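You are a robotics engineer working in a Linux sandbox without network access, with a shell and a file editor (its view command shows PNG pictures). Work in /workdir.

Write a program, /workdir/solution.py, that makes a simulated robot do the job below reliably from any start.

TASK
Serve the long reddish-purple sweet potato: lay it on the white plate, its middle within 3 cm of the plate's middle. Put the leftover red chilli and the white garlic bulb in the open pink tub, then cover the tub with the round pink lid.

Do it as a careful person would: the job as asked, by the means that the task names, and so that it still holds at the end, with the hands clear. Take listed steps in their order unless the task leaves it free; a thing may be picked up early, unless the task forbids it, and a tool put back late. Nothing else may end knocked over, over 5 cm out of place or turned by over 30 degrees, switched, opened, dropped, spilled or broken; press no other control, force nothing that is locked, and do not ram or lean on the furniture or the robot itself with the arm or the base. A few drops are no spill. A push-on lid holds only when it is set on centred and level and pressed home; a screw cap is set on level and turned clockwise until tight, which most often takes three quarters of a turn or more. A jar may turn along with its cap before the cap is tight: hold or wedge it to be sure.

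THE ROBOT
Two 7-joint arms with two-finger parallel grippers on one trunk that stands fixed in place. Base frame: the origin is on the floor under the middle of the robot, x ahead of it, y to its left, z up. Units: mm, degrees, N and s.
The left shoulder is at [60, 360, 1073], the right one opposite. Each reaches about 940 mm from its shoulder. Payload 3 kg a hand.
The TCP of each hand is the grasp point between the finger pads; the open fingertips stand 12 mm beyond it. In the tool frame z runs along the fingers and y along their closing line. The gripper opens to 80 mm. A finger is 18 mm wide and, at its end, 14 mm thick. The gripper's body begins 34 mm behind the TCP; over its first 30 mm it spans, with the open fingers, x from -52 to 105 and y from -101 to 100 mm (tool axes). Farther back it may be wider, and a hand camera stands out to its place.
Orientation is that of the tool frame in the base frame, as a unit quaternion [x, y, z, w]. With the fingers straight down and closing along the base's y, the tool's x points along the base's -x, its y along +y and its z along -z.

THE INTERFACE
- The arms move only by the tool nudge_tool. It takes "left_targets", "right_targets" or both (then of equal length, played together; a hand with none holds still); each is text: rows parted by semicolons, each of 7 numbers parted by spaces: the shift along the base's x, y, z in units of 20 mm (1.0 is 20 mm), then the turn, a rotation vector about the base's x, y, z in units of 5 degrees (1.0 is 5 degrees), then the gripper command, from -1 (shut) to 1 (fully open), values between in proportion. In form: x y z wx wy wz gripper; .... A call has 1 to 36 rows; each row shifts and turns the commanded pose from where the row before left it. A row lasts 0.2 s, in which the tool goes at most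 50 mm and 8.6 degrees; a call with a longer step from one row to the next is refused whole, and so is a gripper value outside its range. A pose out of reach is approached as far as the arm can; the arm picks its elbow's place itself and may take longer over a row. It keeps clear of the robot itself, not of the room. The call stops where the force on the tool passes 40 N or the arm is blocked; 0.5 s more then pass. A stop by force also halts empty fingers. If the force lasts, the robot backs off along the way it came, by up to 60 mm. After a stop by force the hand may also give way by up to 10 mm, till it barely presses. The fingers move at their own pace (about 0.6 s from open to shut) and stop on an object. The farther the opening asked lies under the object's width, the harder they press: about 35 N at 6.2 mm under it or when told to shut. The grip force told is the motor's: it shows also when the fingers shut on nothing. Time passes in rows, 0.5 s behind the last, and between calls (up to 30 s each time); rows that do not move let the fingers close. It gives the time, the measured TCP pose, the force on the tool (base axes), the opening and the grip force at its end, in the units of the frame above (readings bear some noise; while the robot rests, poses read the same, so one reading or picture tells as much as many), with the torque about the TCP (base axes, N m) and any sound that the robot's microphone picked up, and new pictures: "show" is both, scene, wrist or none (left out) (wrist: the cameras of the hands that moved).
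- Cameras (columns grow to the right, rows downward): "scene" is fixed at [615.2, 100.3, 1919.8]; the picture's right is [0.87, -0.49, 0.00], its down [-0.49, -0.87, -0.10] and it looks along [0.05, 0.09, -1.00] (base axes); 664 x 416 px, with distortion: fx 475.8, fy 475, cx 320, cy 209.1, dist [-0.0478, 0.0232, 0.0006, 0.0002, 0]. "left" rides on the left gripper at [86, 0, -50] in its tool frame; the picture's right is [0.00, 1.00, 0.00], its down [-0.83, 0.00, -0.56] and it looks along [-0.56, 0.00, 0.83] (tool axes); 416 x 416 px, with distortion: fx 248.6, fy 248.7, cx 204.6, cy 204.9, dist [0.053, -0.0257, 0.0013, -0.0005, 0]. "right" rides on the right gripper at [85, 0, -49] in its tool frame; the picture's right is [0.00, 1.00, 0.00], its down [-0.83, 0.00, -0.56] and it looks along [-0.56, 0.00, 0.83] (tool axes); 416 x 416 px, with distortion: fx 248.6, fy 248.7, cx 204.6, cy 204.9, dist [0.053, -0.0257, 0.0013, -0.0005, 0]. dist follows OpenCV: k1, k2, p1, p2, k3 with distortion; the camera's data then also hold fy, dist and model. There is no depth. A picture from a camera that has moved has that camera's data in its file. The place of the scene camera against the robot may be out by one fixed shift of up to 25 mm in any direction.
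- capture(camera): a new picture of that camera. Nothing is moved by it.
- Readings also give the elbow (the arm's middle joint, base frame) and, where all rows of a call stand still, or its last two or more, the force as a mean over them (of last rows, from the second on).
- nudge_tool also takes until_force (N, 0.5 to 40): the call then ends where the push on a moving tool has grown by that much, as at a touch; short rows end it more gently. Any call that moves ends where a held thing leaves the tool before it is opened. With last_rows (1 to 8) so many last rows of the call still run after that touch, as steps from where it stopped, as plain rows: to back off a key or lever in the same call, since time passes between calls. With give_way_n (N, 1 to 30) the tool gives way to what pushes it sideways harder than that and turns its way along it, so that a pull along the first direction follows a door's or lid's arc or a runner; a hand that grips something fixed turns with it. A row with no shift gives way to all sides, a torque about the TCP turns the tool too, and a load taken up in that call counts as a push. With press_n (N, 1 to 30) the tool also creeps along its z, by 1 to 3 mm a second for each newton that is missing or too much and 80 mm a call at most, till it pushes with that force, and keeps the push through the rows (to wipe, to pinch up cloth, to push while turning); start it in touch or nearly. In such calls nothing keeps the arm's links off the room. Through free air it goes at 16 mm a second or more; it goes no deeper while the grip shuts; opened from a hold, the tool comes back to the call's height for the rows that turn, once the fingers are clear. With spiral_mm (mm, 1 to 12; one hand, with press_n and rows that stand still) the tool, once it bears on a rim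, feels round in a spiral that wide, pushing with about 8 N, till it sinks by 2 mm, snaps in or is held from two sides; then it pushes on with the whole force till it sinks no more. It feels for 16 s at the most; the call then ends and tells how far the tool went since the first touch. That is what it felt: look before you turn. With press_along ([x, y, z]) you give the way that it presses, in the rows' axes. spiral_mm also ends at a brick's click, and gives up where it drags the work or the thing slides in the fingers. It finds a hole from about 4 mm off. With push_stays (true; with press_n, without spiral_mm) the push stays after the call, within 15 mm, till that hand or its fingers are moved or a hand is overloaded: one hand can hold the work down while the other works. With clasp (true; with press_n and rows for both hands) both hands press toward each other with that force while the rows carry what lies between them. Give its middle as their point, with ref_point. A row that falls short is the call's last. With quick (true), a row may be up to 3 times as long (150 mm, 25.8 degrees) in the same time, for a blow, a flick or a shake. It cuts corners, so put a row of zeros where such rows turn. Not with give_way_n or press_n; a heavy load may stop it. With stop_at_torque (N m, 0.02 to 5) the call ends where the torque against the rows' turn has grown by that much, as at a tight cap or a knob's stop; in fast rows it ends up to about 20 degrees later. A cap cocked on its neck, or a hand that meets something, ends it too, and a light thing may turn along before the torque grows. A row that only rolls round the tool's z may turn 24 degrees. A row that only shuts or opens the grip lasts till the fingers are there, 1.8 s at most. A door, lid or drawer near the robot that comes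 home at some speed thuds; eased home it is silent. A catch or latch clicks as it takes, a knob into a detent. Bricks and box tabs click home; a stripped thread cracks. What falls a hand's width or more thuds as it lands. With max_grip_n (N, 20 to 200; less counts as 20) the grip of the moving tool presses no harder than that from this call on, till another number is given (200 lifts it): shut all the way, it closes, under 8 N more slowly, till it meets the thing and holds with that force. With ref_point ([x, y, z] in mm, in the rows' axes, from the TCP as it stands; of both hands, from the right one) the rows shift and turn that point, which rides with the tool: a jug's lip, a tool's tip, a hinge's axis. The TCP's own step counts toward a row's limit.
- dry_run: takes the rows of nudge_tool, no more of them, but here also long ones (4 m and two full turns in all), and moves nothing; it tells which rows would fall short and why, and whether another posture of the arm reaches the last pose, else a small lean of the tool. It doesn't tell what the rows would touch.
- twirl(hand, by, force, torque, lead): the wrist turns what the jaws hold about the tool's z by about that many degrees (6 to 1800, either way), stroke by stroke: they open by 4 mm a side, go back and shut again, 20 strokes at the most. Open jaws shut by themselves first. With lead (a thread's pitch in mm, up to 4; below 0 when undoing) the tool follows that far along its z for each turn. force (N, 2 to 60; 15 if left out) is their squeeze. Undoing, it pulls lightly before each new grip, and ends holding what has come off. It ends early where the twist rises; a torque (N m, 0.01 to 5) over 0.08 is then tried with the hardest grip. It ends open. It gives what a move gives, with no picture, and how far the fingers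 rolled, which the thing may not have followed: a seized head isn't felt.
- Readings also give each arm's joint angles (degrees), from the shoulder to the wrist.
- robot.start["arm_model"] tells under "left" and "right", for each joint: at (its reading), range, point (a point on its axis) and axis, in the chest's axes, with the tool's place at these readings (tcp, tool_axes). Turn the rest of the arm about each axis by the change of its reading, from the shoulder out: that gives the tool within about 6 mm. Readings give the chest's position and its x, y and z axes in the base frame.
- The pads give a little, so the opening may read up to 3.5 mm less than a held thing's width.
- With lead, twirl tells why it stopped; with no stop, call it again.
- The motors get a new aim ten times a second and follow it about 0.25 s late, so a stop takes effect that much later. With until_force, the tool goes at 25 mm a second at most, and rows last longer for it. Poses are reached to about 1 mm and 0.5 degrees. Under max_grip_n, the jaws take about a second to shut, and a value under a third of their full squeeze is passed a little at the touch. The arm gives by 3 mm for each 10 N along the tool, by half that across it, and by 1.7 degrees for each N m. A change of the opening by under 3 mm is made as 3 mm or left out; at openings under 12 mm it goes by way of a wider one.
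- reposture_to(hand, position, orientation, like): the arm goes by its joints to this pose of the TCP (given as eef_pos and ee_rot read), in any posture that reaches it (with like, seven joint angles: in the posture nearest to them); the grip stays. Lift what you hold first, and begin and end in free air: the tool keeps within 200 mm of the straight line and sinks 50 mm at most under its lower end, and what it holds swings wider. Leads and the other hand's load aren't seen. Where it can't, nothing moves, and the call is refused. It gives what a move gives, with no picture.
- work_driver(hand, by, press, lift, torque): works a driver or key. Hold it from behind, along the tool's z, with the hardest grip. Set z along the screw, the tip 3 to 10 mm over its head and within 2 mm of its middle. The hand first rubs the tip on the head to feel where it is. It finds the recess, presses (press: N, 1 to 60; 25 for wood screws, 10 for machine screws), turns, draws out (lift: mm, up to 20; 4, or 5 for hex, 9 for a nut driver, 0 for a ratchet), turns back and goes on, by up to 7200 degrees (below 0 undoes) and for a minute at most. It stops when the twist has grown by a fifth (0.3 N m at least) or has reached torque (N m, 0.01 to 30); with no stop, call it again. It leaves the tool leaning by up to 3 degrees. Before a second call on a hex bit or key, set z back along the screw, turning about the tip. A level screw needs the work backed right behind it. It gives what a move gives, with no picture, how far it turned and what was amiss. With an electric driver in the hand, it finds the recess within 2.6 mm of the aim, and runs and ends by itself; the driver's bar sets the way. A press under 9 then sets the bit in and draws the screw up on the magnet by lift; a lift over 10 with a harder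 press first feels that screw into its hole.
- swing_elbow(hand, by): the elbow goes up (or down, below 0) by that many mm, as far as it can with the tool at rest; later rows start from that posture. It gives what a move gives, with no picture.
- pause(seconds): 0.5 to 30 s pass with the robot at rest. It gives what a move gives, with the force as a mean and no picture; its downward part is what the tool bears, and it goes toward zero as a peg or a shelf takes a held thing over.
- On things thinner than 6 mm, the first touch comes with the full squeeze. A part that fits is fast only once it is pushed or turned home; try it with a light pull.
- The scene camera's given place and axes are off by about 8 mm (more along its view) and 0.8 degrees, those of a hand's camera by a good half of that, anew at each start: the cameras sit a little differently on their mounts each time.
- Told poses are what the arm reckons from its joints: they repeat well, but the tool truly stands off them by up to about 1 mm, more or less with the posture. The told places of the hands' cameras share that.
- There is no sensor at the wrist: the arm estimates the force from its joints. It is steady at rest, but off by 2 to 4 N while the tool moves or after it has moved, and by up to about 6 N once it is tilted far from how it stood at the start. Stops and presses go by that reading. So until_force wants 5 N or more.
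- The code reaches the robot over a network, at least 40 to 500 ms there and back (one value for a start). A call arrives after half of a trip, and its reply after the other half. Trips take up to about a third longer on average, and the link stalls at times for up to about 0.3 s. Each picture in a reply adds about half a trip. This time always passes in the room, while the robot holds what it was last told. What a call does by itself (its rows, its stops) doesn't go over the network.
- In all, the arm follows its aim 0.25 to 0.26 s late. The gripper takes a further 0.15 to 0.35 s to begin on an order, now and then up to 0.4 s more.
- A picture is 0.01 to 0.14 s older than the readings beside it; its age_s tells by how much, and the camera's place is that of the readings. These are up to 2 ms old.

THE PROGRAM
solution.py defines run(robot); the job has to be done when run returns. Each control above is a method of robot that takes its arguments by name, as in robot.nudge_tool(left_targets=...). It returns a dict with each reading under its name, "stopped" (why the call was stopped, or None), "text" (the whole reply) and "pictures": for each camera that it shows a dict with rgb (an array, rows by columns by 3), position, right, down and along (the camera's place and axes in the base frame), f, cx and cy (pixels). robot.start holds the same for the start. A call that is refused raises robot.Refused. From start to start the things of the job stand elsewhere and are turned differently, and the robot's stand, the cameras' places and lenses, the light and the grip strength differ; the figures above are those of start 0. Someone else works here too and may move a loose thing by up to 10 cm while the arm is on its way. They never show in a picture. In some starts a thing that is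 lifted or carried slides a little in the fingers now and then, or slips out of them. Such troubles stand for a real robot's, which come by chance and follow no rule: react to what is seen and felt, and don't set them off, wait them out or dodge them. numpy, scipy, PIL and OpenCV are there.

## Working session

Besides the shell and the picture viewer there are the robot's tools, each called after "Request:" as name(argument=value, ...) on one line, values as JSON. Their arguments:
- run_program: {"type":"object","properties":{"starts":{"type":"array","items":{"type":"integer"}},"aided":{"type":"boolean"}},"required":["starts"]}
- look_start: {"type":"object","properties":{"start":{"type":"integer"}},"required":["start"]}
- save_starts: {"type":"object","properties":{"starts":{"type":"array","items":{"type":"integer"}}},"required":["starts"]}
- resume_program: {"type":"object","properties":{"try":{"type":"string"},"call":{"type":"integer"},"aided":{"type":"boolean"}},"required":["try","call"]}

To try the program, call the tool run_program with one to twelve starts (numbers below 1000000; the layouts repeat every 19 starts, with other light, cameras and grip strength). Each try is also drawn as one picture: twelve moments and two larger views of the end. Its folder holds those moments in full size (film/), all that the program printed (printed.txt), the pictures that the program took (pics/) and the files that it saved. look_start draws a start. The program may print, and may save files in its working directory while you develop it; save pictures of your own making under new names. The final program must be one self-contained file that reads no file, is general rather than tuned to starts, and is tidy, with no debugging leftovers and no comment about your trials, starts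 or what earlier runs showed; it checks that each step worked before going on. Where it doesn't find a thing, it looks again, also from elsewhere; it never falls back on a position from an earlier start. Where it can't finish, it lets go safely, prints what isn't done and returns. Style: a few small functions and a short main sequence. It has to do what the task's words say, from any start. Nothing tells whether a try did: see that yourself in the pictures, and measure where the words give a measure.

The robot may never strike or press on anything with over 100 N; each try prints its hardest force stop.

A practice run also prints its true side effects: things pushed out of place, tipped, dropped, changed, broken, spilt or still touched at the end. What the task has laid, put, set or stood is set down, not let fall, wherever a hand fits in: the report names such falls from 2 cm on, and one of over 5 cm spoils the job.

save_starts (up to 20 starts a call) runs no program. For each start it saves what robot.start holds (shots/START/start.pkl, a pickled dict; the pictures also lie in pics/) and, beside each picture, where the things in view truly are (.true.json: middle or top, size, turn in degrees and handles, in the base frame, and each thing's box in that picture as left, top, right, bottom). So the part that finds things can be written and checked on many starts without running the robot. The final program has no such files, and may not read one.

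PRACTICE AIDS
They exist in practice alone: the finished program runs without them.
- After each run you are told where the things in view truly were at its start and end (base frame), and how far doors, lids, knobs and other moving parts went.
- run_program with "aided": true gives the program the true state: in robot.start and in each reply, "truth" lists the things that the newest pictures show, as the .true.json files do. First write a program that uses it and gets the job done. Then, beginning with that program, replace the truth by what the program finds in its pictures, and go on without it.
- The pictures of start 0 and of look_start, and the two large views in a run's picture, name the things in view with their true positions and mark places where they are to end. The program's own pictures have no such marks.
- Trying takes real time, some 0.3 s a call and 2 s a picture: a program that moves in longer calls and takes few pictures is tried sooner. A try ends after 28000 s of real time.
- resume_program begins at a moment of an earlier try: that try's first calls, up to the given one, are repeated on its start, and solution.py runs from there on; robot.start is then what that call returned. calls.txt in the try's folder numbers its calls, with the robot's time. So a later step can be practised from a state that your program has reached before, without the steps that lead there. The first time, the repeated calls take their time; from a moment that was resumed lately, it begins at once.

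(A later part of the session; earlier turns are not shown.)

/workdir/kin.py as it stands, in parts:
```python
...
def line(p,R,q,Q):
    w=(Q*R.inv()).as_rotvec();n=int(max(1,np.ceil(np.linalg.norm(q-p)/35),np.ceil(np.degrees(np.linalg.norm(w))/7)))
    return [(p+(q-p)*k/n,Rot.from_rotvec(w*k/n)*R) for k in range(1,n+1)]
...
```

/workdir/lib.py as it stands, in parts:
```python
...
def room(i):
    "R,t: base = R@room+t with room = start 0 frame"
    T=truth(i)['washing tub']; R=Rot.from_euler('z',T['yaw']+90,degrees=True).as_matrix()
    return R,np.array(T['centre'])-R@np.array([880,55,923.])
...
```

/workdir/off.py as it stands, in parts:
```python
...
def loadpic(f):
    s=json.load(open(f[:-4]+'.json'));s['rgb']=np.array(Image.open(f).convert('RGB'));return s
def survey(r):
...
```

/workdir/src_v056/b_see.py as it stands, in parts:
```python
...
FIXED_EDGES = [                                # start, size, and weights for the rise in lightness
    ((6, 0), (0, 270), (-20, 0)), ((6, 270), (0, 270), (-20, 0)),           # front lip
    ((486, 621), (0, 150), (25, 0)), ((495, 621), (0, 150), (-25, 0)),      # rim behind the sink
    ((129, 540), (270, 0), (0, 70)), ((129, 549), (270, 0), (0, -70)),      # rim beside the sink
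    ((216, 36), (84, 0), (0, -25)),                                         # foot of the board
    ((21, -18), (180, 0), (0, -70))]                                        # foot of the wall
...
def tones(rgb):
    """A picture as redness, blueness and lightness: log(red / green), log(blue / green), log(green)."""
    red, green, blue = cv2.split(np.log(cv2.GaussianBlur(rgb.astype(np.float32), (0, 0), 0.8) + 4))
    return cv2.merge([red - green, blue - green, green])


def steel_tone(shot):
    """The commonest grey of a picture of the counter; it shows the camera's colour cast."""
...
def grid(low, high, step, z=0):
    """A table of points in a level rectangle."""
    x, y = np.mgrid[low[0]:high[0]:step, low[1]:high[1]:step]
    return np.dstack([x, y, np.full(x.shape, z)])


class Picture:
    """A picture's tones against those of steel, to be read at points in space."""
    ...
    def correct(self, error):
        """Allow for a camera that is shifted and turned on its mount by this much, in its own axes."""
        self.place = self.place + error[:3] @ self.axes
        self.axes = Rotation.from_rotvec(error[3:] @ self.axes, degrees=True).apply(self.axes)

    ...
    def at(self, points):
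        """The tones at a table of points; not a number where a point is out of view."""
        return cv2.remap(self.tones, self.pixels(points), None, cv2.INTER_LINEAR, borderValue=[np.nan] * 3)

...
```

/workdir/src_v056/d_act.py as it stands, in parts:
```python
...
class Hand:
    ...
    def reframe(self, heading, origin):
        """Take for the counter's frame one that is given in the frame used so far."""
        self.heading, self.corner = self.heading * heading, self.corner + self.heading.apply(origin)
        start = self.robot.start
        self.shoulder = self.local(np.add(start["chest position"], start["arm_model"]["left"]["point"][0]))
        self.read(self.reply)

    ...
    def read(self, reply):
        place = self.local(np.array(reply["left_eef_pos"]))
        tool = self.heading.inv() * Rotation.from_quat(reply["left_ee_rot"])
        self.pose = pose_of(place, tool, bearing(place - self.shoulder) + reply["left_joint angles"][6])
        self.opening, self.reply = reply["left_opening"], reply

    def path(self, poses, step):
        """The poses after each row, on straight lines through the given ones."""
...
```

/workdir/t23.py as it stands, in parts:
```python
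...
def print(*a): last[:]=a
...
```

```bash
cd /workdir && cat lib.py | head -40; ls shots | wc -l; ls shots | tr '\n' ' '; cat > t91.py <<'EOF'
exec(open('off.py').read().split("if __name__")[0])
from lib import room
def true_frame(n):
    R,t=room(n%19);return Rotation.from_matrix(R),t+R@[543,-104,860]
ims=[]
for f in ['runs/056_start179/pics/001_scene.png','runs/056_start179/pics/004_scene.png']:
    s=loadpic(f);P=Picture(s,steel_tone(s));P.reframe(*true_frame(179))
    g=grid([-100,-200],[620,900],1.2);L=np.nan_to_num(P.at(g)[...,2],nan=-3)
    im=cv2.cvtColor(np.uint8(np.clip(128+L*110,0,255)),cv2.COLOR_GRAY2RGB)
    for (x,y),(a,b),w in FIXED_EDGES:
        p=lambda x,y:(int((y+200)/1.2),int((x+100)/1.2))
        cv2.circle(im,p(x,y),3,(255,0,0),1);cv2.circle(im,p(x+a,y+b),3,(0,255,0),1)
    ims.append(im[::-1,::-1])
Image.fromarray(np.hstack(ims)).save('m.png')
print(true_frame(179)[1])
EOF
python3 t91.py
```

```text
import pickle,json,numpy as np,cv2
from PIL import Image
from scipy.spatial.transform import Rotation as Rot
np.set_printoptions(precision=1,suppress=True,linewidth=200)
def start(i): return pickle.load(open(f'/workdir/shots/{i}/start.pkl','rb'))
def truth(i):
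    T={}
    for c in ('scene','left','right'):
        for t in json.load(open(f'/workdir/shots/{i}/pics/000_{c}.true.json'))['things']: T[t['name']]=t
    return T
def loadpic(p):
    d=json.load(open(p[:-4]+'.json')); d={k:(np.array(v) if isinstance(v,list) else v) for k,v in d.items()}
    d['rgb']=np.array(Image.open(p).convert('RGB')); return d
def KR(p):
    return np.array([[p['f'],0,p['cx']],[0,p.get('fy',p['f']),p['cy']],[0,0,1.]]),np.array([p['right'],p['down'],p['along']]),np.array(p.get('dist',np.zeros(5)),float)
def proj(p,X):
    K,R,d=KR(p); Y=(np.asarray(X,float).reshape(-1,3)-p['position'])@R.T
    return cv2.projectPoints(Y,np.zeros(3),np.zeros(3),K,d)[0].reshape(-1,2)
def rays(p,uv):
    K,R,d=KR(p); n=cv2.undistortPoints(np.asarray(uv,float).reshape(-1,1,2),K,d).reshape(-1,2)
    v=np.c_[n,np.ones(len(n))]@R; return v/np.linalg.norm(v,axis=1,keepdims=True)
def onz(p,uv,z):
    v=rays(p,uv); return p['position']+v*((z-p['position'][2])/v[:,2])[:,None]
def room(i):
    "R,t: base = R@room+t with room = start 0 frame"
    T=truth(i)['washing tub']; R=Rot.from_euler('z',T['yaw']+90,degrees=True).as_matrix()
    return R,np.array(T['centre'])-R@np.array([880,55,923.])
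def tri(obs):
    A=np.zeros((3,3));b=np.zeros(3);L=[]
    for p,uv,(R,t) in obs:
        v=R.T@rays(p,[uv])[0]; o=R.T@(p['position']-t); M=np.eye(3)-np.outer(v,v); A+=M;b+=M@o;L.append((M,o))
    X=np.linalg.solve(A,b); return X,[round(float(np.linalg.norm(M@(X-o))),1) for M,o in L]
import glob
def records(r):
    "[(file, camera, truth, extra)] of a run"
    R=pickle.load(open(f'/workdir/runs/{r}/record.pkl','rb'));out=[];fs=sorted(glob.glob(f'/workdir/runs/{r}/pics/*.png'));k=0
    for cam,pos,T,extra in R:
        for j in range(k,len(fs)):
            if fs[j].endswith(cam+'.png') and '/000_' not in fs[j] and np.abs(np.array(json.load(open(fs[j][:-4]+'.json'))['position'])-pos).max()<0.06:
                out.append((fs[j],cam,T,extra));k=j+1;break
79
0 1 10 11 12 13 14 15 16 17 18 19 2 20 21 22 23 24 25 26 27 28 29 3 30 31 32 33 34 35 36 37 38 4 5 6 7 8 9 900 901 902 903 904 905 906 907 908 909 910 911 912 913 914 915 916 917 918 919 920 921 922 923 924 925 926 927 928 929 930 931 932 933 934 935 936 937 939 943 [422.1 275.3 860. ]
```

View /workdir/m.png

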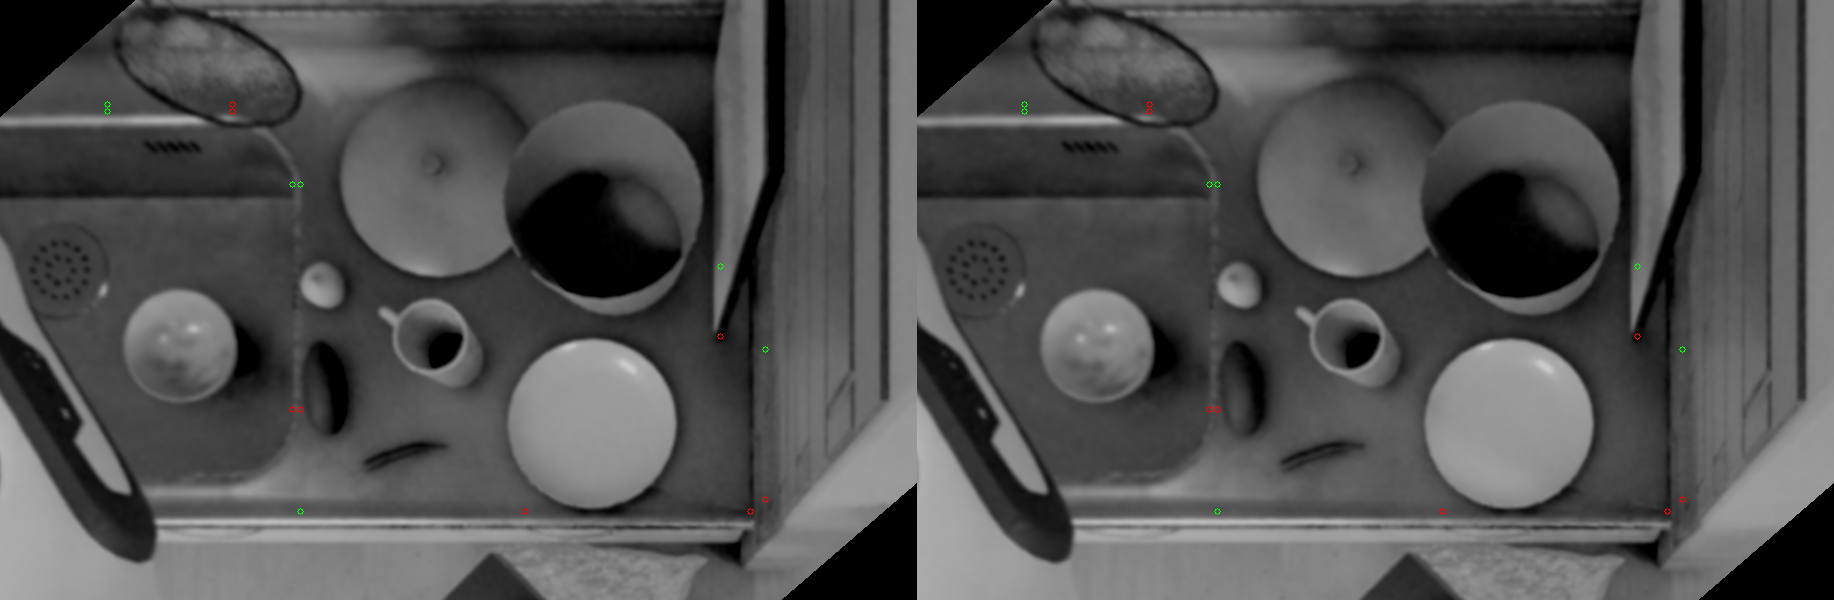

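```bash
cd /workdir && cat > t92.py <<'EOF'
# cache: for every unaided run, the first picture and the calibrated second scene picture in the TRUE frame
exec(open('off.py').read().split("if __name__")[0])
from lib import room
import os
from multiprocessing import Pool
def true_frame(n):
    R,t=room(n%19);return Rotation.from_matrix(R),t+R@[543,-104,860]
def one(r):
    n=int(r.split('start')[1])
    try:
        fs=[f for f in sorted(glob.glob(f'/workdir/runs/{r}/pics/*.png')) if '/000_' not in f]
        if len(fs)<6 or 'scene' not in fs[0] or 'scene' not in fs[1] or any('left' not in f for f in fs[2:6]): return None
        H,err,ps=survey(r)
    except Exception as e: return (r,str(e))
    T=true_frame(n)
    d=T[0].inv().apply(H[1]-T[1]);dh=(T[0].inv()*H[0]).as_rotvec(degrees=True)[2]
    return (r,d,dh,err,fs[:6])
if __name__=='__main__':
    seen={};
    for r in sorted(os.listdir('runs')):
        if int(r[:3])>=20 and os.path.exists(f'runs/{r}/pics/001_scene.png'): seen[r.split('start')[1]]=r
    rs=list(seen.values());print(len(rs),os.cpu_count())
    with Pool(os.cpu_count()) as p: out=[o for o in p.map(one,rs) if o]
    pickle.dump(out,open('frames.pkl','wb'))
    for o in out:
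        if len(o)==2: print(o)
        elif norm(o[1])>6: print(o[0],o[1],round(o[2],1))
    D=np.array([o[1] for o in out if len(o)>2]);print(len(D),np.median(D,0),np.percentile(np.abs(D),95,axis=0))
EOF
OMP_NUM_THREADS=1 OPENBLAS_NUM_THREADS=1 timeout 560 python3 t92.py
```

```text
92 2
056_start179 [ -1.7 -46.    0. ] -0.2
92 [-1.1 -0.3  0. ] [3.6 3.3 0. ]
```

```bash
cd /workdir && cat > t93.py <<'EOF'
exec(open('off.py').read().split("if __name__")[0])
from lib import room
from multiprocessing import Pool
def true_frame(n):
    R,t=room(n%19);return Rotation.from_matrix(R),t+R@[543,-104,860]
def one(o):
    r,d,dh,err,fs=o;n=int(r.split('start')[1]);T=true_frame(n);out=[]
    g=grid([-300,-450],[900,1200],3)
    for k in (0,1):
        s=loadpic(fs[k]);P=Picture(s,steel_tone(loadpic(fs[0])));P.reframe(*T)
        if k: P.correct(err['scene'])
        out.append(P.at(g).astype(np.float16))
    return r,out
if __name__=='__main__':
    F=[o for o in pickle.load(open('frames.pkl','rb')) if len(o)>2]
    with Pool(2) as p: pickle.dump(p.map(one,F),open('rect.pkl','wb'))
EOF
OMP_NUM_THREADS=1 python3 t93.py
cat > t94.py <<'EOF'
exec(open('off.py').read().split("if __name__")[0])
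RECT=pickle.load(open('rect.pkl','rb'));G=grid([-300,-450],[900,1200],3);step=3
def scores(img,edges,play):
    slope=np.nan_to_num(np.dstack(np.gradient(np.float32(img[...,2]),step))).clip(-.05,.05);out=[]
    for start,size,lighter in edges:
        window=tuple(np.array(size[::-1])//step+1)
        s=cv2.blur(slope@lighter,window,anchor=(0,0)).clip(-.5,1)
        s=cv2.dilate(s,np.ones((2*play//step+1,)*2))+s/10
        out.append(np.roll(s,-np.array(start)//step,(0,1)))
    return np.array(out)
def margins(edges,show=8):
    for k,play,tol in ((0,6,30),(1,0,12)):
        rows=[]
        for r,ims in RECT:
            S=scores(ims[k],edges,play);t=S.sum(0);near=norm(G[...,:2],axis=2)<tol
            a=np.where(near,t,-9);i=np.unravel_index(a.argmax(),t.shape)
            far=norm(G[...,:2]-G[i][:2],axis=2)>20
            b=np.where(far,t,-9);j=np.unravel_index(b.argmax(),t.shape)
            rows.append((t[i]-t[j],r,t[i],G[i][:2],S[:,i[0],i[1]],G[j][:2],S[:,j[0],j[1]]))
        rows.sort(key=lambda x:x[0]);print('stage',k,'median margin %.2f'%np.median([x[0] for x in rows]),'least score %.1f'%min(x[2] for x in rows))
        for x in rows[:show]:print('  %.2f %s %.1f'%x[:3],*x[3:])
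if __name__=='__main__':
    margins(FIXED_EDGES)
    med=np.nanmedian(np.array([np.float32(ims[1]) for r,ims in RECT]),0);np.save('med.npy',med)
    L=np.nan_to_num(med[...,2],nan=-3);im=np.uint8(np.clip(128+L*130,0,255))
    im=cv2.cvtColor(cv2.resize(im,None,fx=2.5,fy=2.5,interpolation=cv2.INTER_CUBIC),cv2.COLOR_GRAY2RGB)
    for x in range(-300,900,100): cv2.putText(im,str(x),(2,int((x+300)/1.2)+4),0,.4,(255,255,0));cv2.line(im,(35,int((x+300)/1.2)),(45,int((x+300)/1.2)),(255,255,0))
    for y in range(-400,1200,100): cv2.putText(im,str(y),(int((y+450)/1.2)-10,12),0,.4,(255,255,0));cv2.line(im,(int((y+450)/1.2),15),(int((y+450)/1.2),25),(255,255,0))
    Image.fromarray(im).save('m.png')
EOF
python3 t94.py 2>&1 | grep -v Warn
```

```text
  med=np.nanmedian(np.array([np.float32(ims[1]) for r,ims in RECT]),0);np.save('med.npy',med)
stage 0 median margin 2.25 least score 4.7
  -3.47 028_start59 4.7 [-9  6] [ 1.1  1.   1.1  1.1 -0.1  0.5  0.2 -0.1] [ -9 -48] [1.  1.1 1.1 1.1 1.1 1.1 0.6 1.1]
  0.69 037_start142 5.9 [-15  24] [1.1 1.  0.  0.  0.7 1.1 0.9 1.1] [-48  24] [ 0.2  0.4  1.1 -0.   0.8  1.1  0.6  1.1]
  1.00 056_start178 6.6 [ 9 27] [1.1 1.1 0.4 0.1 1.  0.7 1.  1.1] [  9 -54] [ 0.8  1.1  1.   0.8 -0.3  1.1  0.   1.1]
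  1.02 052_start166 8.4 [-15   6] [1.1 1.1 0.9 1.1 1.1 1.1 0.9 1.1] [-24 -30] [0.9 1.  1.1 1.1 1.1 0.1 0.9 1.1]
  1.20 027_start46 6.6 [-9  0] [0.2 0.9 1.1 1.1 0.8 1.1 1.  0.3] [ -9 144] [0.7 1.1 1.1 1.1 0.2 0.2 0.2 0.9]
  1.26 055_start148 7.9 [-27  -9] [1.1 1.1 0.7 1.  1.  1.  1.  1.1] [-45 -18] [0.4 0.8 1.  0.9 1.1 1.  0.4 1.1]
  1.26 025_start45 6.5 [-27  -3] [1.  0.6 1.1 0.  0.6 1.1 1.  1.1] [-30 -51] [0.9 0.9 1.1 0.1 0.9 0.1 0.4 0.8]
  1.35 025_start44 7.4 [-12   3] [1.1 1.1 1.1 0.5 0.6 1.1 0.9 1.1] [-12  27] [1.1 1.1 1.  0.4 0.9 0.3 0.1 1.1]
stage 1 median margin 2.88 least score 5.4
  0.07 056_start179 6.0 [-3  0] [1.  0.9 1.  1.1 0.2 0.7 0.3 0.8] [ -3 -45] [ 0.9  0.9  0.8  0.8  1.1 -0.6  1.1  0.8]
  0.67 027_start46 5.8 [0 0] [ 0.2  1.   1.1  1.1  0.8  1.1  1.  -0.6] [  0 126] [ 0.6  1.1  1.1  1.1  0.2 -0.2  0.1  1.1]
  0.99 037_start142 5.7 [0 0] [ 1.1  1.1  0.  -0.   0.6  1.1  0.8  1.1] [-27   0] [ 0.   0.4  1.1 -0.   0.7  1.1  0.4  1.1]
  1.35 028_start60 6.2 [ 0 -3] [0.7 1.  1.1 1.1 0.3 0.7 0.2 1.1] [  0 216] [ 1.   1.1  1.1  1.  -0.4  0.8  0.   0.2]
  1.47 056_start172 6.4 [ 3 -3] [0.9 1.1 0.9 0.1 1.1 0.9 0.2 1.1] [57 -3] [-0.  -0.   1.1  0.7  1.1  0.5  0.6  1. ]
  1.54 056_start178 6.0 [3 0] [1.1 1.1 0.2 0.  1.1 0.3 1.  1.1] [   3 -111] [ 0.7  1.1  0.6  0.6 -0.2  0.3  0.2  1.1]
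  1.56 028_start62 7.4 [0 0] [1.1 1.1 1.1 1.1 1.1 0.8 0.1 1. ] [  0 -45] [ 1.   1.1  0.7  1.   0.7 -0.4  1.1  0.7]
  1.68 028_start65 7.5 [ 0 -3] [1.1 1.1 0.8 1.1 1.1 1.  0.2 1. ] [  0 -48] [ 0.9  1.1  0.5  0.9  1.1 -0.6  0.7  1.1]
```

View /workdir/m.png

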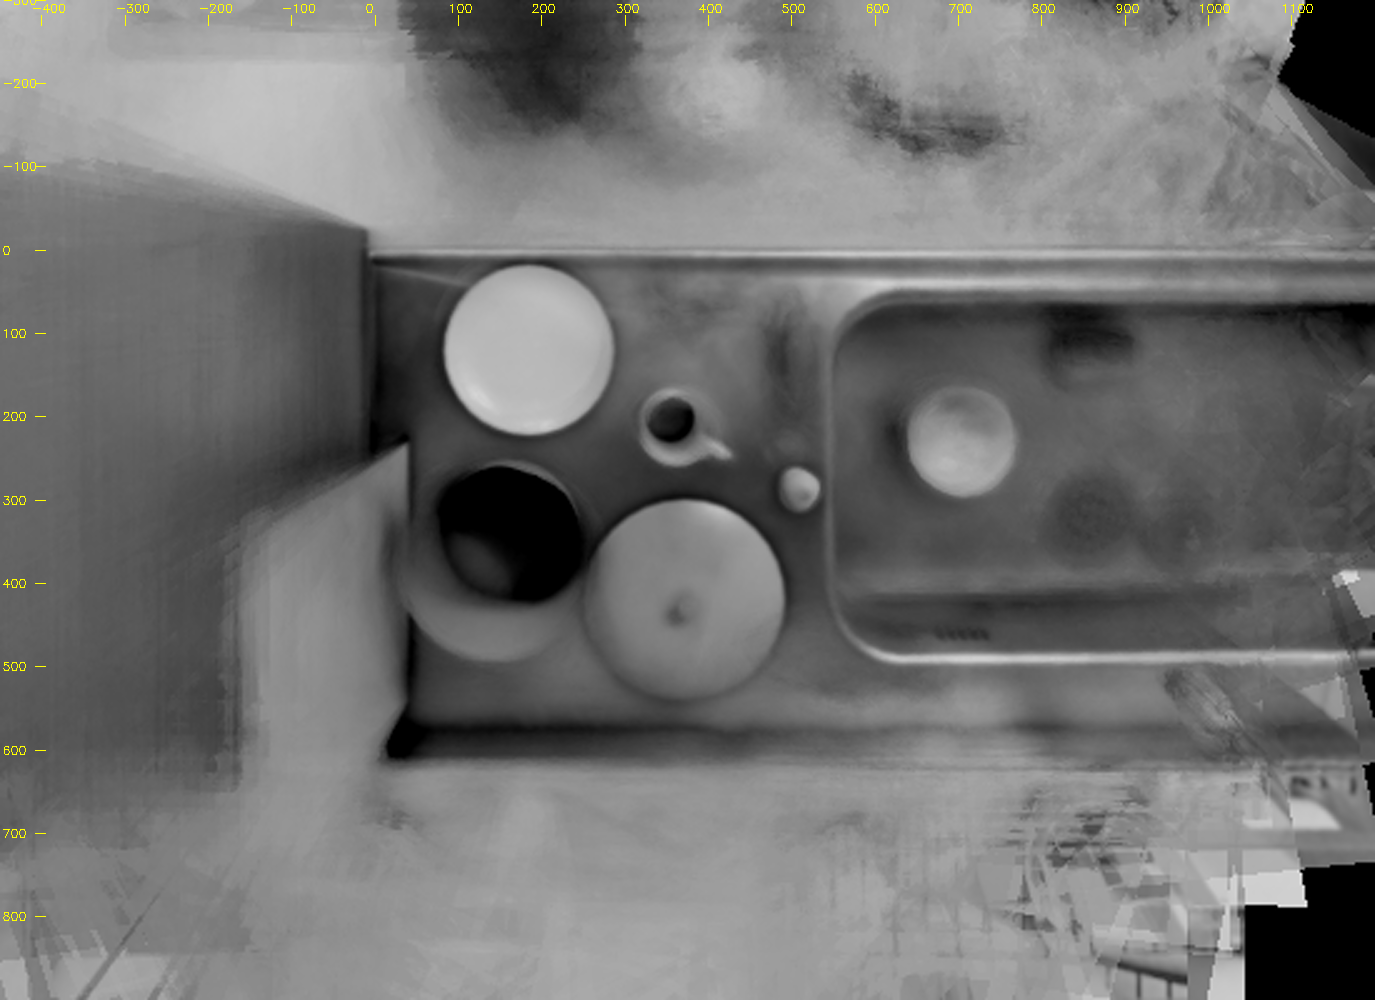

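```bash
cd /workdir && cat > t93.py <<'EOF'
exec(open('off.py').read().split("if __name__")[0])
from lib import room
from multiprocessing import Pool
def true_frame(n):
    R,t=room(n%19);return Rotation.from_matrix(R),t+R@[543,-104,860]
def one(o):
    r,d,dh,err,fs=o;n=int(r.split('start')[1]);T=true_frame(n);out=[]
    g=grid([-300,-450],[900,1200],3)
    for k in range(6):
        s=loadpic(fs[k]);P=Picture(s,steel_tone(loadpic(fs[0 if k<2 else 2])));P.reframe(*T)
        if k: P.correct(err['scene' if k<2 else 'left'])
        if k>1: P.tones[296:,:110]=P.tones[296:,300:]=np.nan
        out.append(P.at(g)[...,2:].astype(np.float16))
    return r,out
if __name__=='__main__':
    F=[o for o in pickle.load(open('frames.pkl','rb')) if len(o)>2]
    with Pool(2) as p: pickle.dump(p.map(one,F),open('rect.pkl','wb'))
EOF
OMP_NUM_THREADS=1 python3 t93.py
cat > t94.py <<'EOF'
exec(open('off.py').read().split("if __name__")[0])
RECT=pickle.load(open('rect.pkl','rb'));G=grid([-300,-450],[900,1200],3);step=3
def slope_of(img): return np.dstack(np.gradient(np.float32(img[...,0]),step)).clip(-.05,.05)
def scores(slope,edges,play):
    out=[]
    for start,size,lighter in edges:
        window=tuple(np.array(size[::-1])//step+1)
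        s=cv2.blur(slope@lighter,window,anchor=(0,0)).clip(-.5,1)
        s=cv2.dilate(s,np.ones((2*play//step+1,)*2))+s/10
        out.append(np.roll(s,-np.array(start)//step,(0,1)))
    return np.array(out)
def margins(f,tol,show=5,tag=''):
    rows=[]
    for r,ims in RECT:
        S=f(ims);t=S.sum(0);near=norm(G[...,:2],axis=2)<tol
        a=np.where(near,t,-9);i=np.unravel_index(a.argmax(),t.shape)
        far=norm(G[...,:2]-G[i][:2],axis=2)>20
        b=np.where(far,t,-9);j=np.unravel_index(b.argmax(),t.shape)
        rows.append((t[i]-t[j],r,t[i],G[i][:2],S[:,i[0],i[1]],G[j][:2],S[:,j[0],j[1]]))
    rows.sort(key=lambda x:x[0]);D=np.array([x[3] for x in rows])
    print(tag,'median margin %.2f'%np.median([x[0] for x in rows]),'least score %.1f'%min(x[2] for x in rows),'offset',D.mean(0),D.std(0),np.abs(D).max(0))
    for x in rows[:show]:print('  %.2f %s %.1f'%x[:3],*x[3:])
z=np.nan_to_num
if __name__=='__main__':
    E=FIXED_EDGES
    margins(lambda ims:scores(z(slope_of(ims[1])),E,0),12,tag='scene')
    def mean(ims):
        S=np.array([slope_of(i) for i in ims[1:]]);return np.nansum(S,0)/np.maximum(np.isfinite(S).sum(0),1)
    margins(lambda ims:scores(mean(ims),E,0),12,tag='mean of slopes')
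    margins(lambda ims:scores(z(slope_of(ims[1])),E,0)+sum(scores(z(slope_of(i)),E,0) for i in ims[2:])/4,12,tag='sum scores')
    margins(lambda ims:scores(sum(z(slope_of(i)) for i in ims[1:])/3,E,0),12,tag='sum slopes/3')
    ims=[]
    for k in range(2,6):
        L=z(np.nanmedian(np.array([np.float32(i[k]) for r,i in RECT]),0)[...,0],nan=-3);ims.append(np.uint8(np.clip(128+L*130,0,255))[60:340,100:450])
    Image.fromarray(cv2.resize(np.vstack([np.hstack(ims[:2]),np.hstack(ims[2:])]),None,fx=1.8,fy=1.8)).save('m.png')
EOF
python3 -W ignore t94.py 2>&1
```

```text
scene median margin 2.88 least score 5.4 offset [-0.2 -0.5] [1.3 1.6] [6 6]
  0.07 056_start179 6.0 [-3  0] [1.  0.9 1.  1.1 0.2 0.7 0.3 0.8] [ -3 -45] [ 0.9  0.9  0.8  0.8  1.1 -0.6  1.1  0.8]
  0.67 027_start46 5.8 [0 0] [ 0.2  1.   1.1  1.1  0.8  1.1  1.  -0.6] [  0 126] [ 0.6  1.1  1.1  1.1  0.2 -0.2  0.1  1.1]
  0.99 037_start142 5.7 [0 0] [ 1.1  1.1  0.  -0.   0.6  1.1  0.8  1.1] [-27   0] [ 0.   0.4  1.1 -0.   0.7  1.1  0.4  1.1]
  1.35 028_start60 6.2 [ 0 -3] [0.7 1.  1.1 1.1 0.3 0.7 0.2 1.1] [  0 216] [ 1.   1.1  1.1  1.  -0.4  0.8  0.   0.2]
  1.47 056_start172 6.4 [ 3 -3] [0.9 1.1 0.9 0.1 1.1 0.9 0.2 1.1] [57 -3] [-0.  -0.   1.1  0.7  1.1  0.5  0.6  1. ]
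mean of slopes median margin 2.43 least score 5.1 offset [-0.2 -2.5] [1.3 1.3] [6 6]
  0.71 037_start142 5.1 [0 0] [ 1.1  1.  -0.2  0.1  0.9  1.1 -0.   1.1] [-87   0] [ 0.   0.   0.2  1.1  1.1  1.  -0.1  1.1]
  1.04 036_start123 5.6 [0 0] [ 1.1  1.  -0.1  0.3  0.9  1.1  0.2  1.1] [-84   0] [ 0.   0.1  0.3  1.   1.1  1.  -0.2  1.1]
  1.26 052_start156 5.9 [ 0 -3] [1.1 1.1 0.4 0.6 0.5 1.1 0.  1.1] [  0 -33] [ 1.   1.1  0.2  0.6  0.8 -0.2 -0.   1.1]
  1.36 056_start172 6.6 [ 3 -3] [0.7 0.9 0.8 0.2 1.1 1.1 0.6 1.1] [57 -3] [-0.  -0.   1.1  0.7  1.1  1.1  0.3  1.1]
  1.42 037_start143 5.9 [ 0 -3] [ 1.   1.  -0.2  0.2  1.1  1.1  0.6  1.1] [-45  -3] [0.  0.1 0.8 0.  1.  1.1 0.3 1.1]
sum scores median margin 4.34 least score 8.8 offset [-0.1 -1.7] [1.3 1.6] [6 6]
  1.32 056_start179 8.9 [ 0 -3] [1.9 1.9 0.1 1.  1.6 1.7 0.2 0.5] [  0 -45] [ 1.6  1.9  0.3  0.7  2.2 -1.1  1.1  0.8]
  2.70 037_start142 9.1 [0 0] [ 1.9  1.9 -0.1  0.1  1.3  1.8  0.6  1.7] [-27   0] [-0.   0.3  1.1 -0.1  1.5  1.8  0.2  1.7]
  2.84 027_start46 9.2 [0 0] [1.  1.7 1.1 1.1 1.5 1.7 1.1 0.1] [  0 126] [ 1.4  1.8  1.1  1.1  0.3 -0.2  0.1  0.9]
  2.91 029_start72 10.5 [0 0] [1.8 1.9 1.  1.2 1.5 1.3 0.3 1.6] [  0 -42] [ 1.5  2.   0.6  0.9  1.6 -1.   1.   1.1]
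  3.08 028_start60 9.3 [ 0 -3] [1.  1.8 1.1 1.1 0.3 1.5 0.9 1.7] [  0 285] [ 1.8  1.1  0.9  0.8 -0.  -0.  -0.1  1.9]
sum slopes/3 median margin 2.67 least score 5.8 offset [-0.  -2.9] [1.5 1.1] [6 6]
  1.61 055_start148 5.9 [ 3 -3] [1.1 1.1 0.3 0.4 0.4 0.5 1.  1.1] [  0 -75] [ 1.1  1.1  0.1  0.2 -0.4  1.1 -0.   1.1]
  1.61 052_start156 5.8 [ 0 -6] [1.1 1.1 0.1 0.3 0.3 0.9 0.8 1.1] [45  0] [-0.1  0.7  0.  -0.   1.1  1.1  0.3  1.1]
  1.85 052_start166 6.6 [-3 -3] [1.1 1.1 0.4 0.7 1.1 0.3 0.8 1.1] [ -3 -27] [ 1.   1.1  0.2  0.6  1.  -0.2 -0.   1. ]
  2.02 037_start142 5.9 [ 3 -3] [ 1.1  1.1 -0.1  0.1  1.1  0.7  0.9  1.1] [-27  -3] [-0.1 -0.   0.4 -0.1  1.1  0.7  0.6  1.1]
  2.03 028_start61 6.3 [ 3 -3] [1.1 1.1 0.2 0.6 0.8 1.1 0.4 1.1] [  3 -30] [ 1.1  1.1 -0.1  0.5  0.8 -0.2  0.   1. ]
```

View /workdir/m.png

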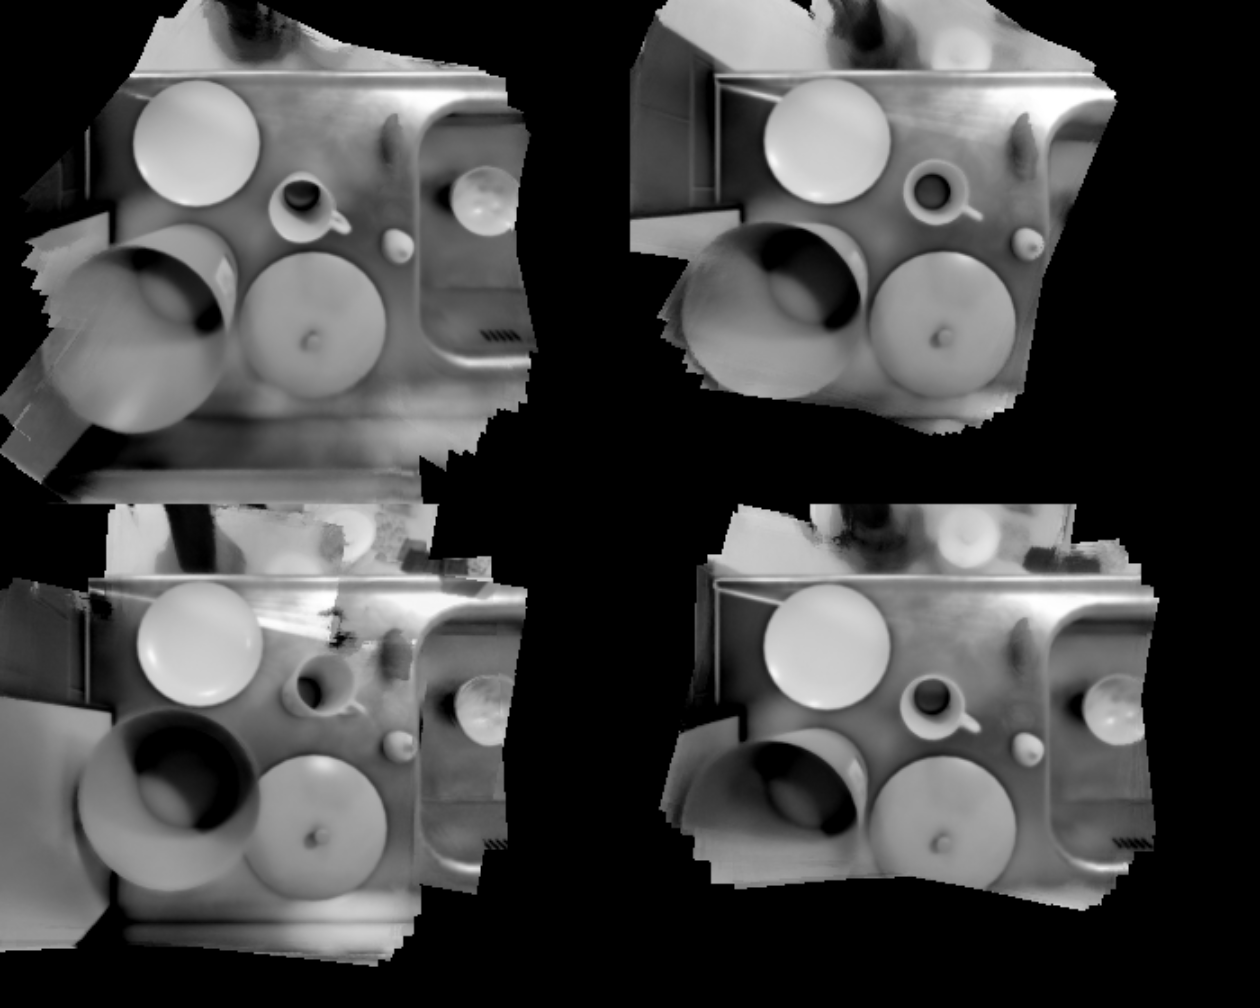

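```bash
cd /workdir && cat > t95.py <<'EOF'
exec(open('t94.py').read().split("if __name__=='__main__':\n    E=")[0])
E=FIXED_EDGES
med=lambda k:np.nanmedian(np.array([np.float32(i[k]) for r,i in RECT]),0)
M=[slope_of(med(k)) for k in range(1,6)]
def prof_y(x0,x1,ys):
    print('d/dy x',x0,x1,'y',ys)
    for m in M: print('   ',np.array([np.nanmean(m[(x0+300)//3:(x1+300)//3,(y+450)//3,1]) for y in ys])*100)
prof_y(21,201,list(range(-24,10,3)));prof_y(231,300,list(range(24,56,3)));prof_y(480,540,list(range(24,56,3)));prof_y(129,399,list(range(528,562,3)))
def prof_x(y0,y1,xs):
    print('d/dx y',y0,y1,'x',xs)
    for m in M: print('   ',np.array([np.nanmean(m[(x+300)//3,(y0+450)//3:(y1+450)//3,0]) for x in xs])*100)
prof_x(60,450,list(range(552,582,3)));prof_x(-18,30,list(range(210,246,3)))
margins(lambda ims:sum(scores(z(slope_of(i)),E,0) for i in ims[1:])/5,12,3,tag='mean scores')
margins(lambda ims:scores(sum(z(slope_of(i)) for i in ims[1:])/5**.5,E,0),12,3,tag='sum slopes/sqrt')
margins(lambda ims:scores(sum(z(slope_of(i)) for i in ims[1:])/5,E,0),12,3,tag='sum slopes/5')
EOF
python3 -W ignore t95.py 2>&1
```

```text
d/dy x 21 201 y [-24, -21, -18, -15, -12, -9, -6, -3, 0, 3, 6, 9]
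    [-1.2 -2.2 -2.7 -1.5 -0.1 -0.4 -0.8 -1.4 -1.6 -0.2  1.   1.1]
    [-2.2 -2.9 -3.4 -1.7  5.   5.   3.1 -5.  -5.  -0.2  1.6  1.2]
    [-2.1 -2.7 -2.6 -0.4  4.9  5.   3.9 -4.9 -5.  -2.1  1.1  1. ]
    [-0.7 -2.3 -3.1 -1.8  4.   4.1  1.1 -4.9 -4.8 -0.5  0.7  0.7]
    [-1.8 -2.8 -3.  -0.4  5.   5.  -0.9 -4.8 -4.8  0.4  1.2  0.8]
d/dy x 231 300 y [24, 27, 30, 33, 36, 39, 42, 45, 48, 51, 54]
    [ 0.6  0.4  0.  -2.2 -4.8 -4.9 -2.5  1.4  2.3  1.6  0.9]
    [-1.6 -4.6 -4.8 -4.3  2.5  4.1  4.2  3.9  2.7  2.2  1.8]
    [-1.1 -2.5 -2.7 -2.6 -1.   1.2  1.3  1.2  0.4 -0.2 -0.3]
    [-0.9 -1.1 -2.3 -2.5 -2.3 -0.2  0.7  0.4 -0.4 -1.3 -1.8]
    [-1.  -3.8 -4.  -3.7  2.3  3.2  3.1  3.1  2.2  1.1  0.9]
d/dy x 480 540 y [24, 27, 30, 33, 36, 39, 42, 45, 48, 51, 54]
    [-2.2 -2.8 -3.3 -3.7 -4.6 -2.9  0.6  2.3  2.5  2.2  1.5]
    [0.2 0.2 0.2 0.2 0.2 0.2 0.2 0.2 0.2 0.2 0.2]
    [0.3 0.2 0.1 0.3 0.2 0.1 0.3 0.2 0.1 0.1 0.1]
    [-1.5 -1.5 -3.2 -3.5 -2.7  4.3  4.2  4.1  3.4  2.2  1.7]
    [-0.1  0.  -0.1  0.   0.3  0.2 -0.  -0.  -0.1 -0.2 -0.2]
d/dy x 129 399 y [528, 531, 534, 537, 540, 543, 546, 549, 552, 555, 558, 561]
    [-0.1  0.2  0.8  1.8  1.9  0.6 -1.2 -1.6 -0.8 -0.2  0.   0.1]
    [ 0.2  0.2  0.5  1.1  1.5  0.6 -2.5 -3.3 -1.5 -0.4 -0.2 -0.2]
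    [ 0.8  0.6  0.3  0.1  0.2 -0.9 -2.7 -1.7 -0.2 -0.3 -0.3 -0.6]
    [ 0.5  0.5  0.2 -0.2 -0.4 -1.5 -2.1 -2.3  0.  -0.  -0.8 -0.6]
    [ 0.2  0.2  0.3  0.8  1.4  0.6 -1.9 -2.7 -1.3 -0.4 -0.3 -0.2]
d/dx y 60 450 x [552, 555, 558, 561, 564, 567, 570, 573, 576, 579]
    [-0.6 -1.  -1.3 -1.6 -1.9 -2.2 -1.9 -0.8  0.5  1.2]
    [-0.2 -0.3 -0.6 -0.9 -1.3 -1.5 -1.5 -1.3 -0.6  0.1]
    [ 0.1  0.1 -0.1 -0.2 -0.5 -1.4 -3.1 -3.9 -1.1  1.6]
    [-0.2 -0.3 -0.5 -0.8 -1.3 -2.2 -3.2 -2.7  0.7  3.7]
    [nan nan nan nan nan nan nan nan nan nan]
d/dx y -18 30 x [210, 213, 216, 219, 222, 225, 228, 231, 234, 237, 240, 243]
    [-0.5 -0.6 -0.5 -0.2  0.1  0.   0.1  0.7  1.6  2.5  2.9  2.9]
    [-1.6 -1.9 -1.6 -1.  -0.7  0.4  1.6  2.   2.   2.7  3.3  2.9]
    [-0.9 -0.5 -0.3 -1.9 -3.   1.5  5.   5.   4.3  0.8 -0.  -0.3]
    [-0.6 -0.8  0.4  3.   5.   4.2  2.2  0.4  0.  -0.  -0.   0. ]
    [-2.  -2.3 -1.7 -0.5 -0.1 -0.   0.8  0.8  2.6  4.   3.4  2.1]
mean scores median margin 1.81 least score 3.8 offset [ 0.  -2.7] [1.1 1.3] [3 6]
  1.23 025_start45 3.9 [ 0 -3] [0.9 0.7 0.2 0.  0.1 0.6 0.6 0.9] [ 0 18] [ 0.9  0.6  0.2  0.  -0.1  0.1 -0.1  1.1]
  1.35 037_start149 4.7 [ 0 -3] [0.9 0.9 0.2 0.2 0.5 0.7 0.4 0.9] [ 0 18] [ 0.9  0.9  0.2  0.2  0.   0.1 -0.   1.1]
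  1.37 056_start175 4.3 [-3 -3] [0.9 0.8 0.2 0.2 0.4 0.5 0.6 0.7] [-3 18] [ 0.9  0.7  0.2  0.2 -0.1  0.  -0.1  1.1]
sum slopes/sqrt median margin 2.76 least score 6.1 offset [-0.5 -2.9] [1.7 1.2] [6 6]
  1.94 052_start166 7.3 [-3 -3] [1.1 1.1 0.5 0.9 1.1 0.3 1.1 1.1] [ -3 -27] [ 1.1  1.1  0.3  0.9  1.1 -0.2 -0.   1.1]
  1.94 052_start156 6.4 [ 0 -6] [1.1 1.1 0.1 0.4 0.4 1.1 1.1 1.1] [45  0] [-0.2  0.9  0.  -0.   1.1  1.1  0.4  1.1]
  1.98 037_start142 6.4 [-3 -3] [0.8 1.1 0.1 0.1 1.1 0.9 1.1 1.1] [-27  -3] [-0.1 -0.   0.6 -0.1  1.1  1.   0.8  1.1]
sum slopes/5 median margin 1.94 least score 4.2 offset [ 0.  -2.2] [1.1 1.3] [3 3]
  1.25 036_start114 4.8 [-3 -3] [ 0.7  0.7 -0.3  0.3  0.9  1.1  0.4  1.1] [69  0] [-0.   0.  -0.   0.   1.1  1.1  0.2  1.1]
  1.42 052_start156 4.6 [ 0 -3] [0.9 0.9 0.1 0.2 0.4 1.1 0.  1.1] [45 -3] [-0.1  0.4  0.  -0.   0.5  1.1  0.2  1.1]
  1.47 031_start108 5.0 [0 0] [ 0.7  0.9 -0.1  0.1  1.   1.1  0.2  1.1] [39  0] [ 0.   0.1  0.  -0.   1.1  1.1  0.2  1.1]
```

```bash
cd /workdir && cat > t96.py <<'EOF'
exec(open('t94.py').read().split("if __name__=='__main__':\n    E=")[0])
base=[((6, 0), (0, 270), (-20, 0)), ((6, 270), (0, 270), (-20, 0)),
    ((486, 621), (0, 150), (25, 0)), ((495, 621), (0, 150), (-25, 0)),
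    ((129, 537), (270, 0), (0, 70)), ((129, 546), (270, 0), (0, -70)),
    ((216, 33), (84, 0), (0, -25)),((21, -18), (180, 0), (0, -70))]
V={'shifted':base,
 '+side':base+[((21,-3),(180,0),(0,-30))],
 '+side+board':base+[((21,-3),(180,0),(0,-30)),((468,33),(72,0),(0,-25))],
 '+side+board+back':base+[((21,-3),(180,0),(0,-30)),((468,33),(72,0),(0,-25)),((567,60),(0,390),(-35,0))]}
for k,E in V.items():
    margins(lambda ims:scores(sum(z(slope_of(i)) for i in ims[1:])/5**.5,E,0),12,2,tag=k)
    margins(lambda ims:scores(z(slope_of(ims[0])),E,6),52,3,tag='   first')
EOF
python3 -W ignore t96.py 2>&1 | cut -c1-200
```

```text
shifted median margin 2.76 least score 6.1 offset [-0.4  0.1] [1.7 1.2] [6 3]
  1.93 041_start147 7.4 [-3  0] [1.1 0.6 0.5 0.8 1.1 1.1 1.1 1.1] [ -3 -27] [ 1.1  0.9  0.3  1.   1.1 -0.2  0.2  1.1]
  2.01 037_start142 6.4 [-3  0] [0.8 1.1 0.1 0.1 1.1 0.9 1.1 1.1] [-27   0] [-0.1 -0.   0.6 -0.1  1.1  1.   0.8  1.1]
   first median margin 2.24 least score 5.6 offset [-3.1  2.7] [11.5 14. ] [30 45]
  0.72 037_start142 6.0 [-18  27] [1.1 1.1 0.  0.  0.7 1.1 0.9 1.1] [-48  27] [ 0.2  0.4  1.1 -0.   0.8  1.1  0.6  1.1]
  0.99 027_start46 6.3 [-9  3] [ 0.2  0.9  1.1  1.1  0.8  1.1  1.  -0. ] [ -9 144] [0.7 1.1 1.1 1.1 0.2 0.1 0.2 0.9]
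  1.01 028_start59 8.2 [ -9 -45] [1.  1.1 1.1 1.1 1.1 1.1 0.6 1.1] [ -9 -81] [0.9 1.1 1.1 1.1 1.  0.2 0.8 0.9]
+side median margin 3.08 least score 6.7 offset [-0.4  0.1] [1.7 1.2] [6 3]
  2.01 037_start142 7.5 [-3  0] [0.8 1.1 0.1 0.1 1.1 0.9 1.1 1.1 1.1] [-27   0] [-0.1 -0.   0.6 -0.1  1.1  1.   0.8  1.1  1.1]
  2.03 052_start156 7.5 [ 0 -3] [1.1 1.1 0.1 0.4 0.4 1.1 1.1 1.1 1.1] [45  0] [-0.2  0.9  0.  -0.   1.1  1.1  0.4  1.1  1.1]
   first median margin 2.57 least score 6.1 offset [-3.   1.9] [11.5 14. ] [30 48]
  0.63 027_start46 6.3 [-9  3] [ 0.2  0.9  1.1  1.1  0.8  1.1  1.  -0.  -0. ] [ -9 120] [ 0.6  1.1  1.1  1.1  0.3 -0.1  0.2  1.   0.5]
  0.72 037_start142 7.1 [-18  27] [1.1 1.1 0.  0.  0.7 1.1 0.9 1.1 1.1] [-48  27] [ 0.2  0.4  1.1 -0.   0.8  1.1  0.6  1.1  1.1]
  0.86 056_start178 7.1 [ 6 33] [1.1 1.1 0.3 0.1 1.1 0.8 1.1 1.1 0.4] [  9 -60] [ 0.8  1.1  1.   0.8 -0.2  0.7  0.   0.9  1. ]
+side+board median margin 3.26 least score 7.2 offset [-0.2  0.2] [1.8 1.3] [6 3]
  2.05 022_start50 7.2 [3 0] [1.1 1.1 0.  0.  0.6 1.1 1.1 1.1 0.6 0.5] [-18   0] [-0.   0.3  0.1 -0.   0.5  1.1  1.   1.1  0.6  0.5]
  2.15 031_start107 8.7 [-3  0] [1.1 0.6 0.3 0.6 1.1 1.1 1.1 1.1 1.1 0.6] [39  0] [ 0.1  0.2  0.1 -0.1  1.1  1.1  1.1  1.1  1.1  0.8]
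   first median margin 3.06 least score 7.1 offset [-2.9  2. ] [11.7 14. ] [30 48]
  0.99 037_start142 8.2 [-18  27] [1.1 1.1 0.  0.  0.7 1.1 0.9 1.1 1.1 1.1] [-45  27] [0.1 0.4 1.1 0.  0.8 1.1 0.6 1.1 1.1 0.8]
  1.26 027_start46 7.1 [-9  3] [ 0.2  0.9  1.1  1.1  0.8  1.1  1.  -0.  -0.   0.9] [ -9 120] [ 0.6  1.1  1.1  1.1  0.3 -0.1  0.2  1.   0.5  0.2]
  1.29 028_start58 8.3 [ -6 -18] [1.  1.1 1.  0.3 1.1 0.8 0.8 0.9 1.  0.2] [ -6 -39] [1.  1.1 1.  0.4 0.2 0.4 0.2 1.1 0.6 1. ]
+side+board+back median margin 3.96 least score 7.5 offset [0.4 0.2] [2.1 1.3] [6 3]
  2.65 022_start50 7.5 [0 0] [1.1 1.1 0.  0.  0.6 1.1 1.1 1.1 0.6 0.5 0.4] [39  0] [0.1 0.2 0.  0.  0.5 1.1 0.9 1.1 0.5 0.2 0.2]
  2.80 036_start123 9.0 [0 0] [ 1.1  1.1 -0.1  0.3  1.1  1.1  1.1  1.1  1.1  0.7  0.3] [36  0] [ 0.   0.2  0.  -0.   1.   1.1  0.6  1.1  1.1  0.7  0.4]
   first median margin 3.27 least score 7.0 offset [-3.1  2. ] [11.8 14. ] [30 48]
  1.18 037_start142 8.7 [-18  27] [1.1 1.1 0.  0.  0.7 1.1 0.9 1.1 1.1 1.1 0.6] [-39  27] [0.1 0.3 1.  0.  0.8 1.1 0.7 1.1 1.1 1.  0.4]
  1.27 027_start46 7.0 [-9  3] [ 0.2  0.9  1.1  1.1  0.8  1.1  1.  -0.  -0.   0.9 -0.2] [ -9 120] [ 0.6  1.1  1.1  1.1  0.3 -0.1  0.2  1.   0.5  0.2 -0.2]
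  1.27 028_start58 9.1 [ -6 -18] [1.  1.1 1.  0.3 1.1 0.8 0.8 0.9 1.  0.2 0.8] [ -6 -39] [1.  1.1 1.  0.4 0.2 0.4 0.2 1.1 0.6 1.  0.8]
```

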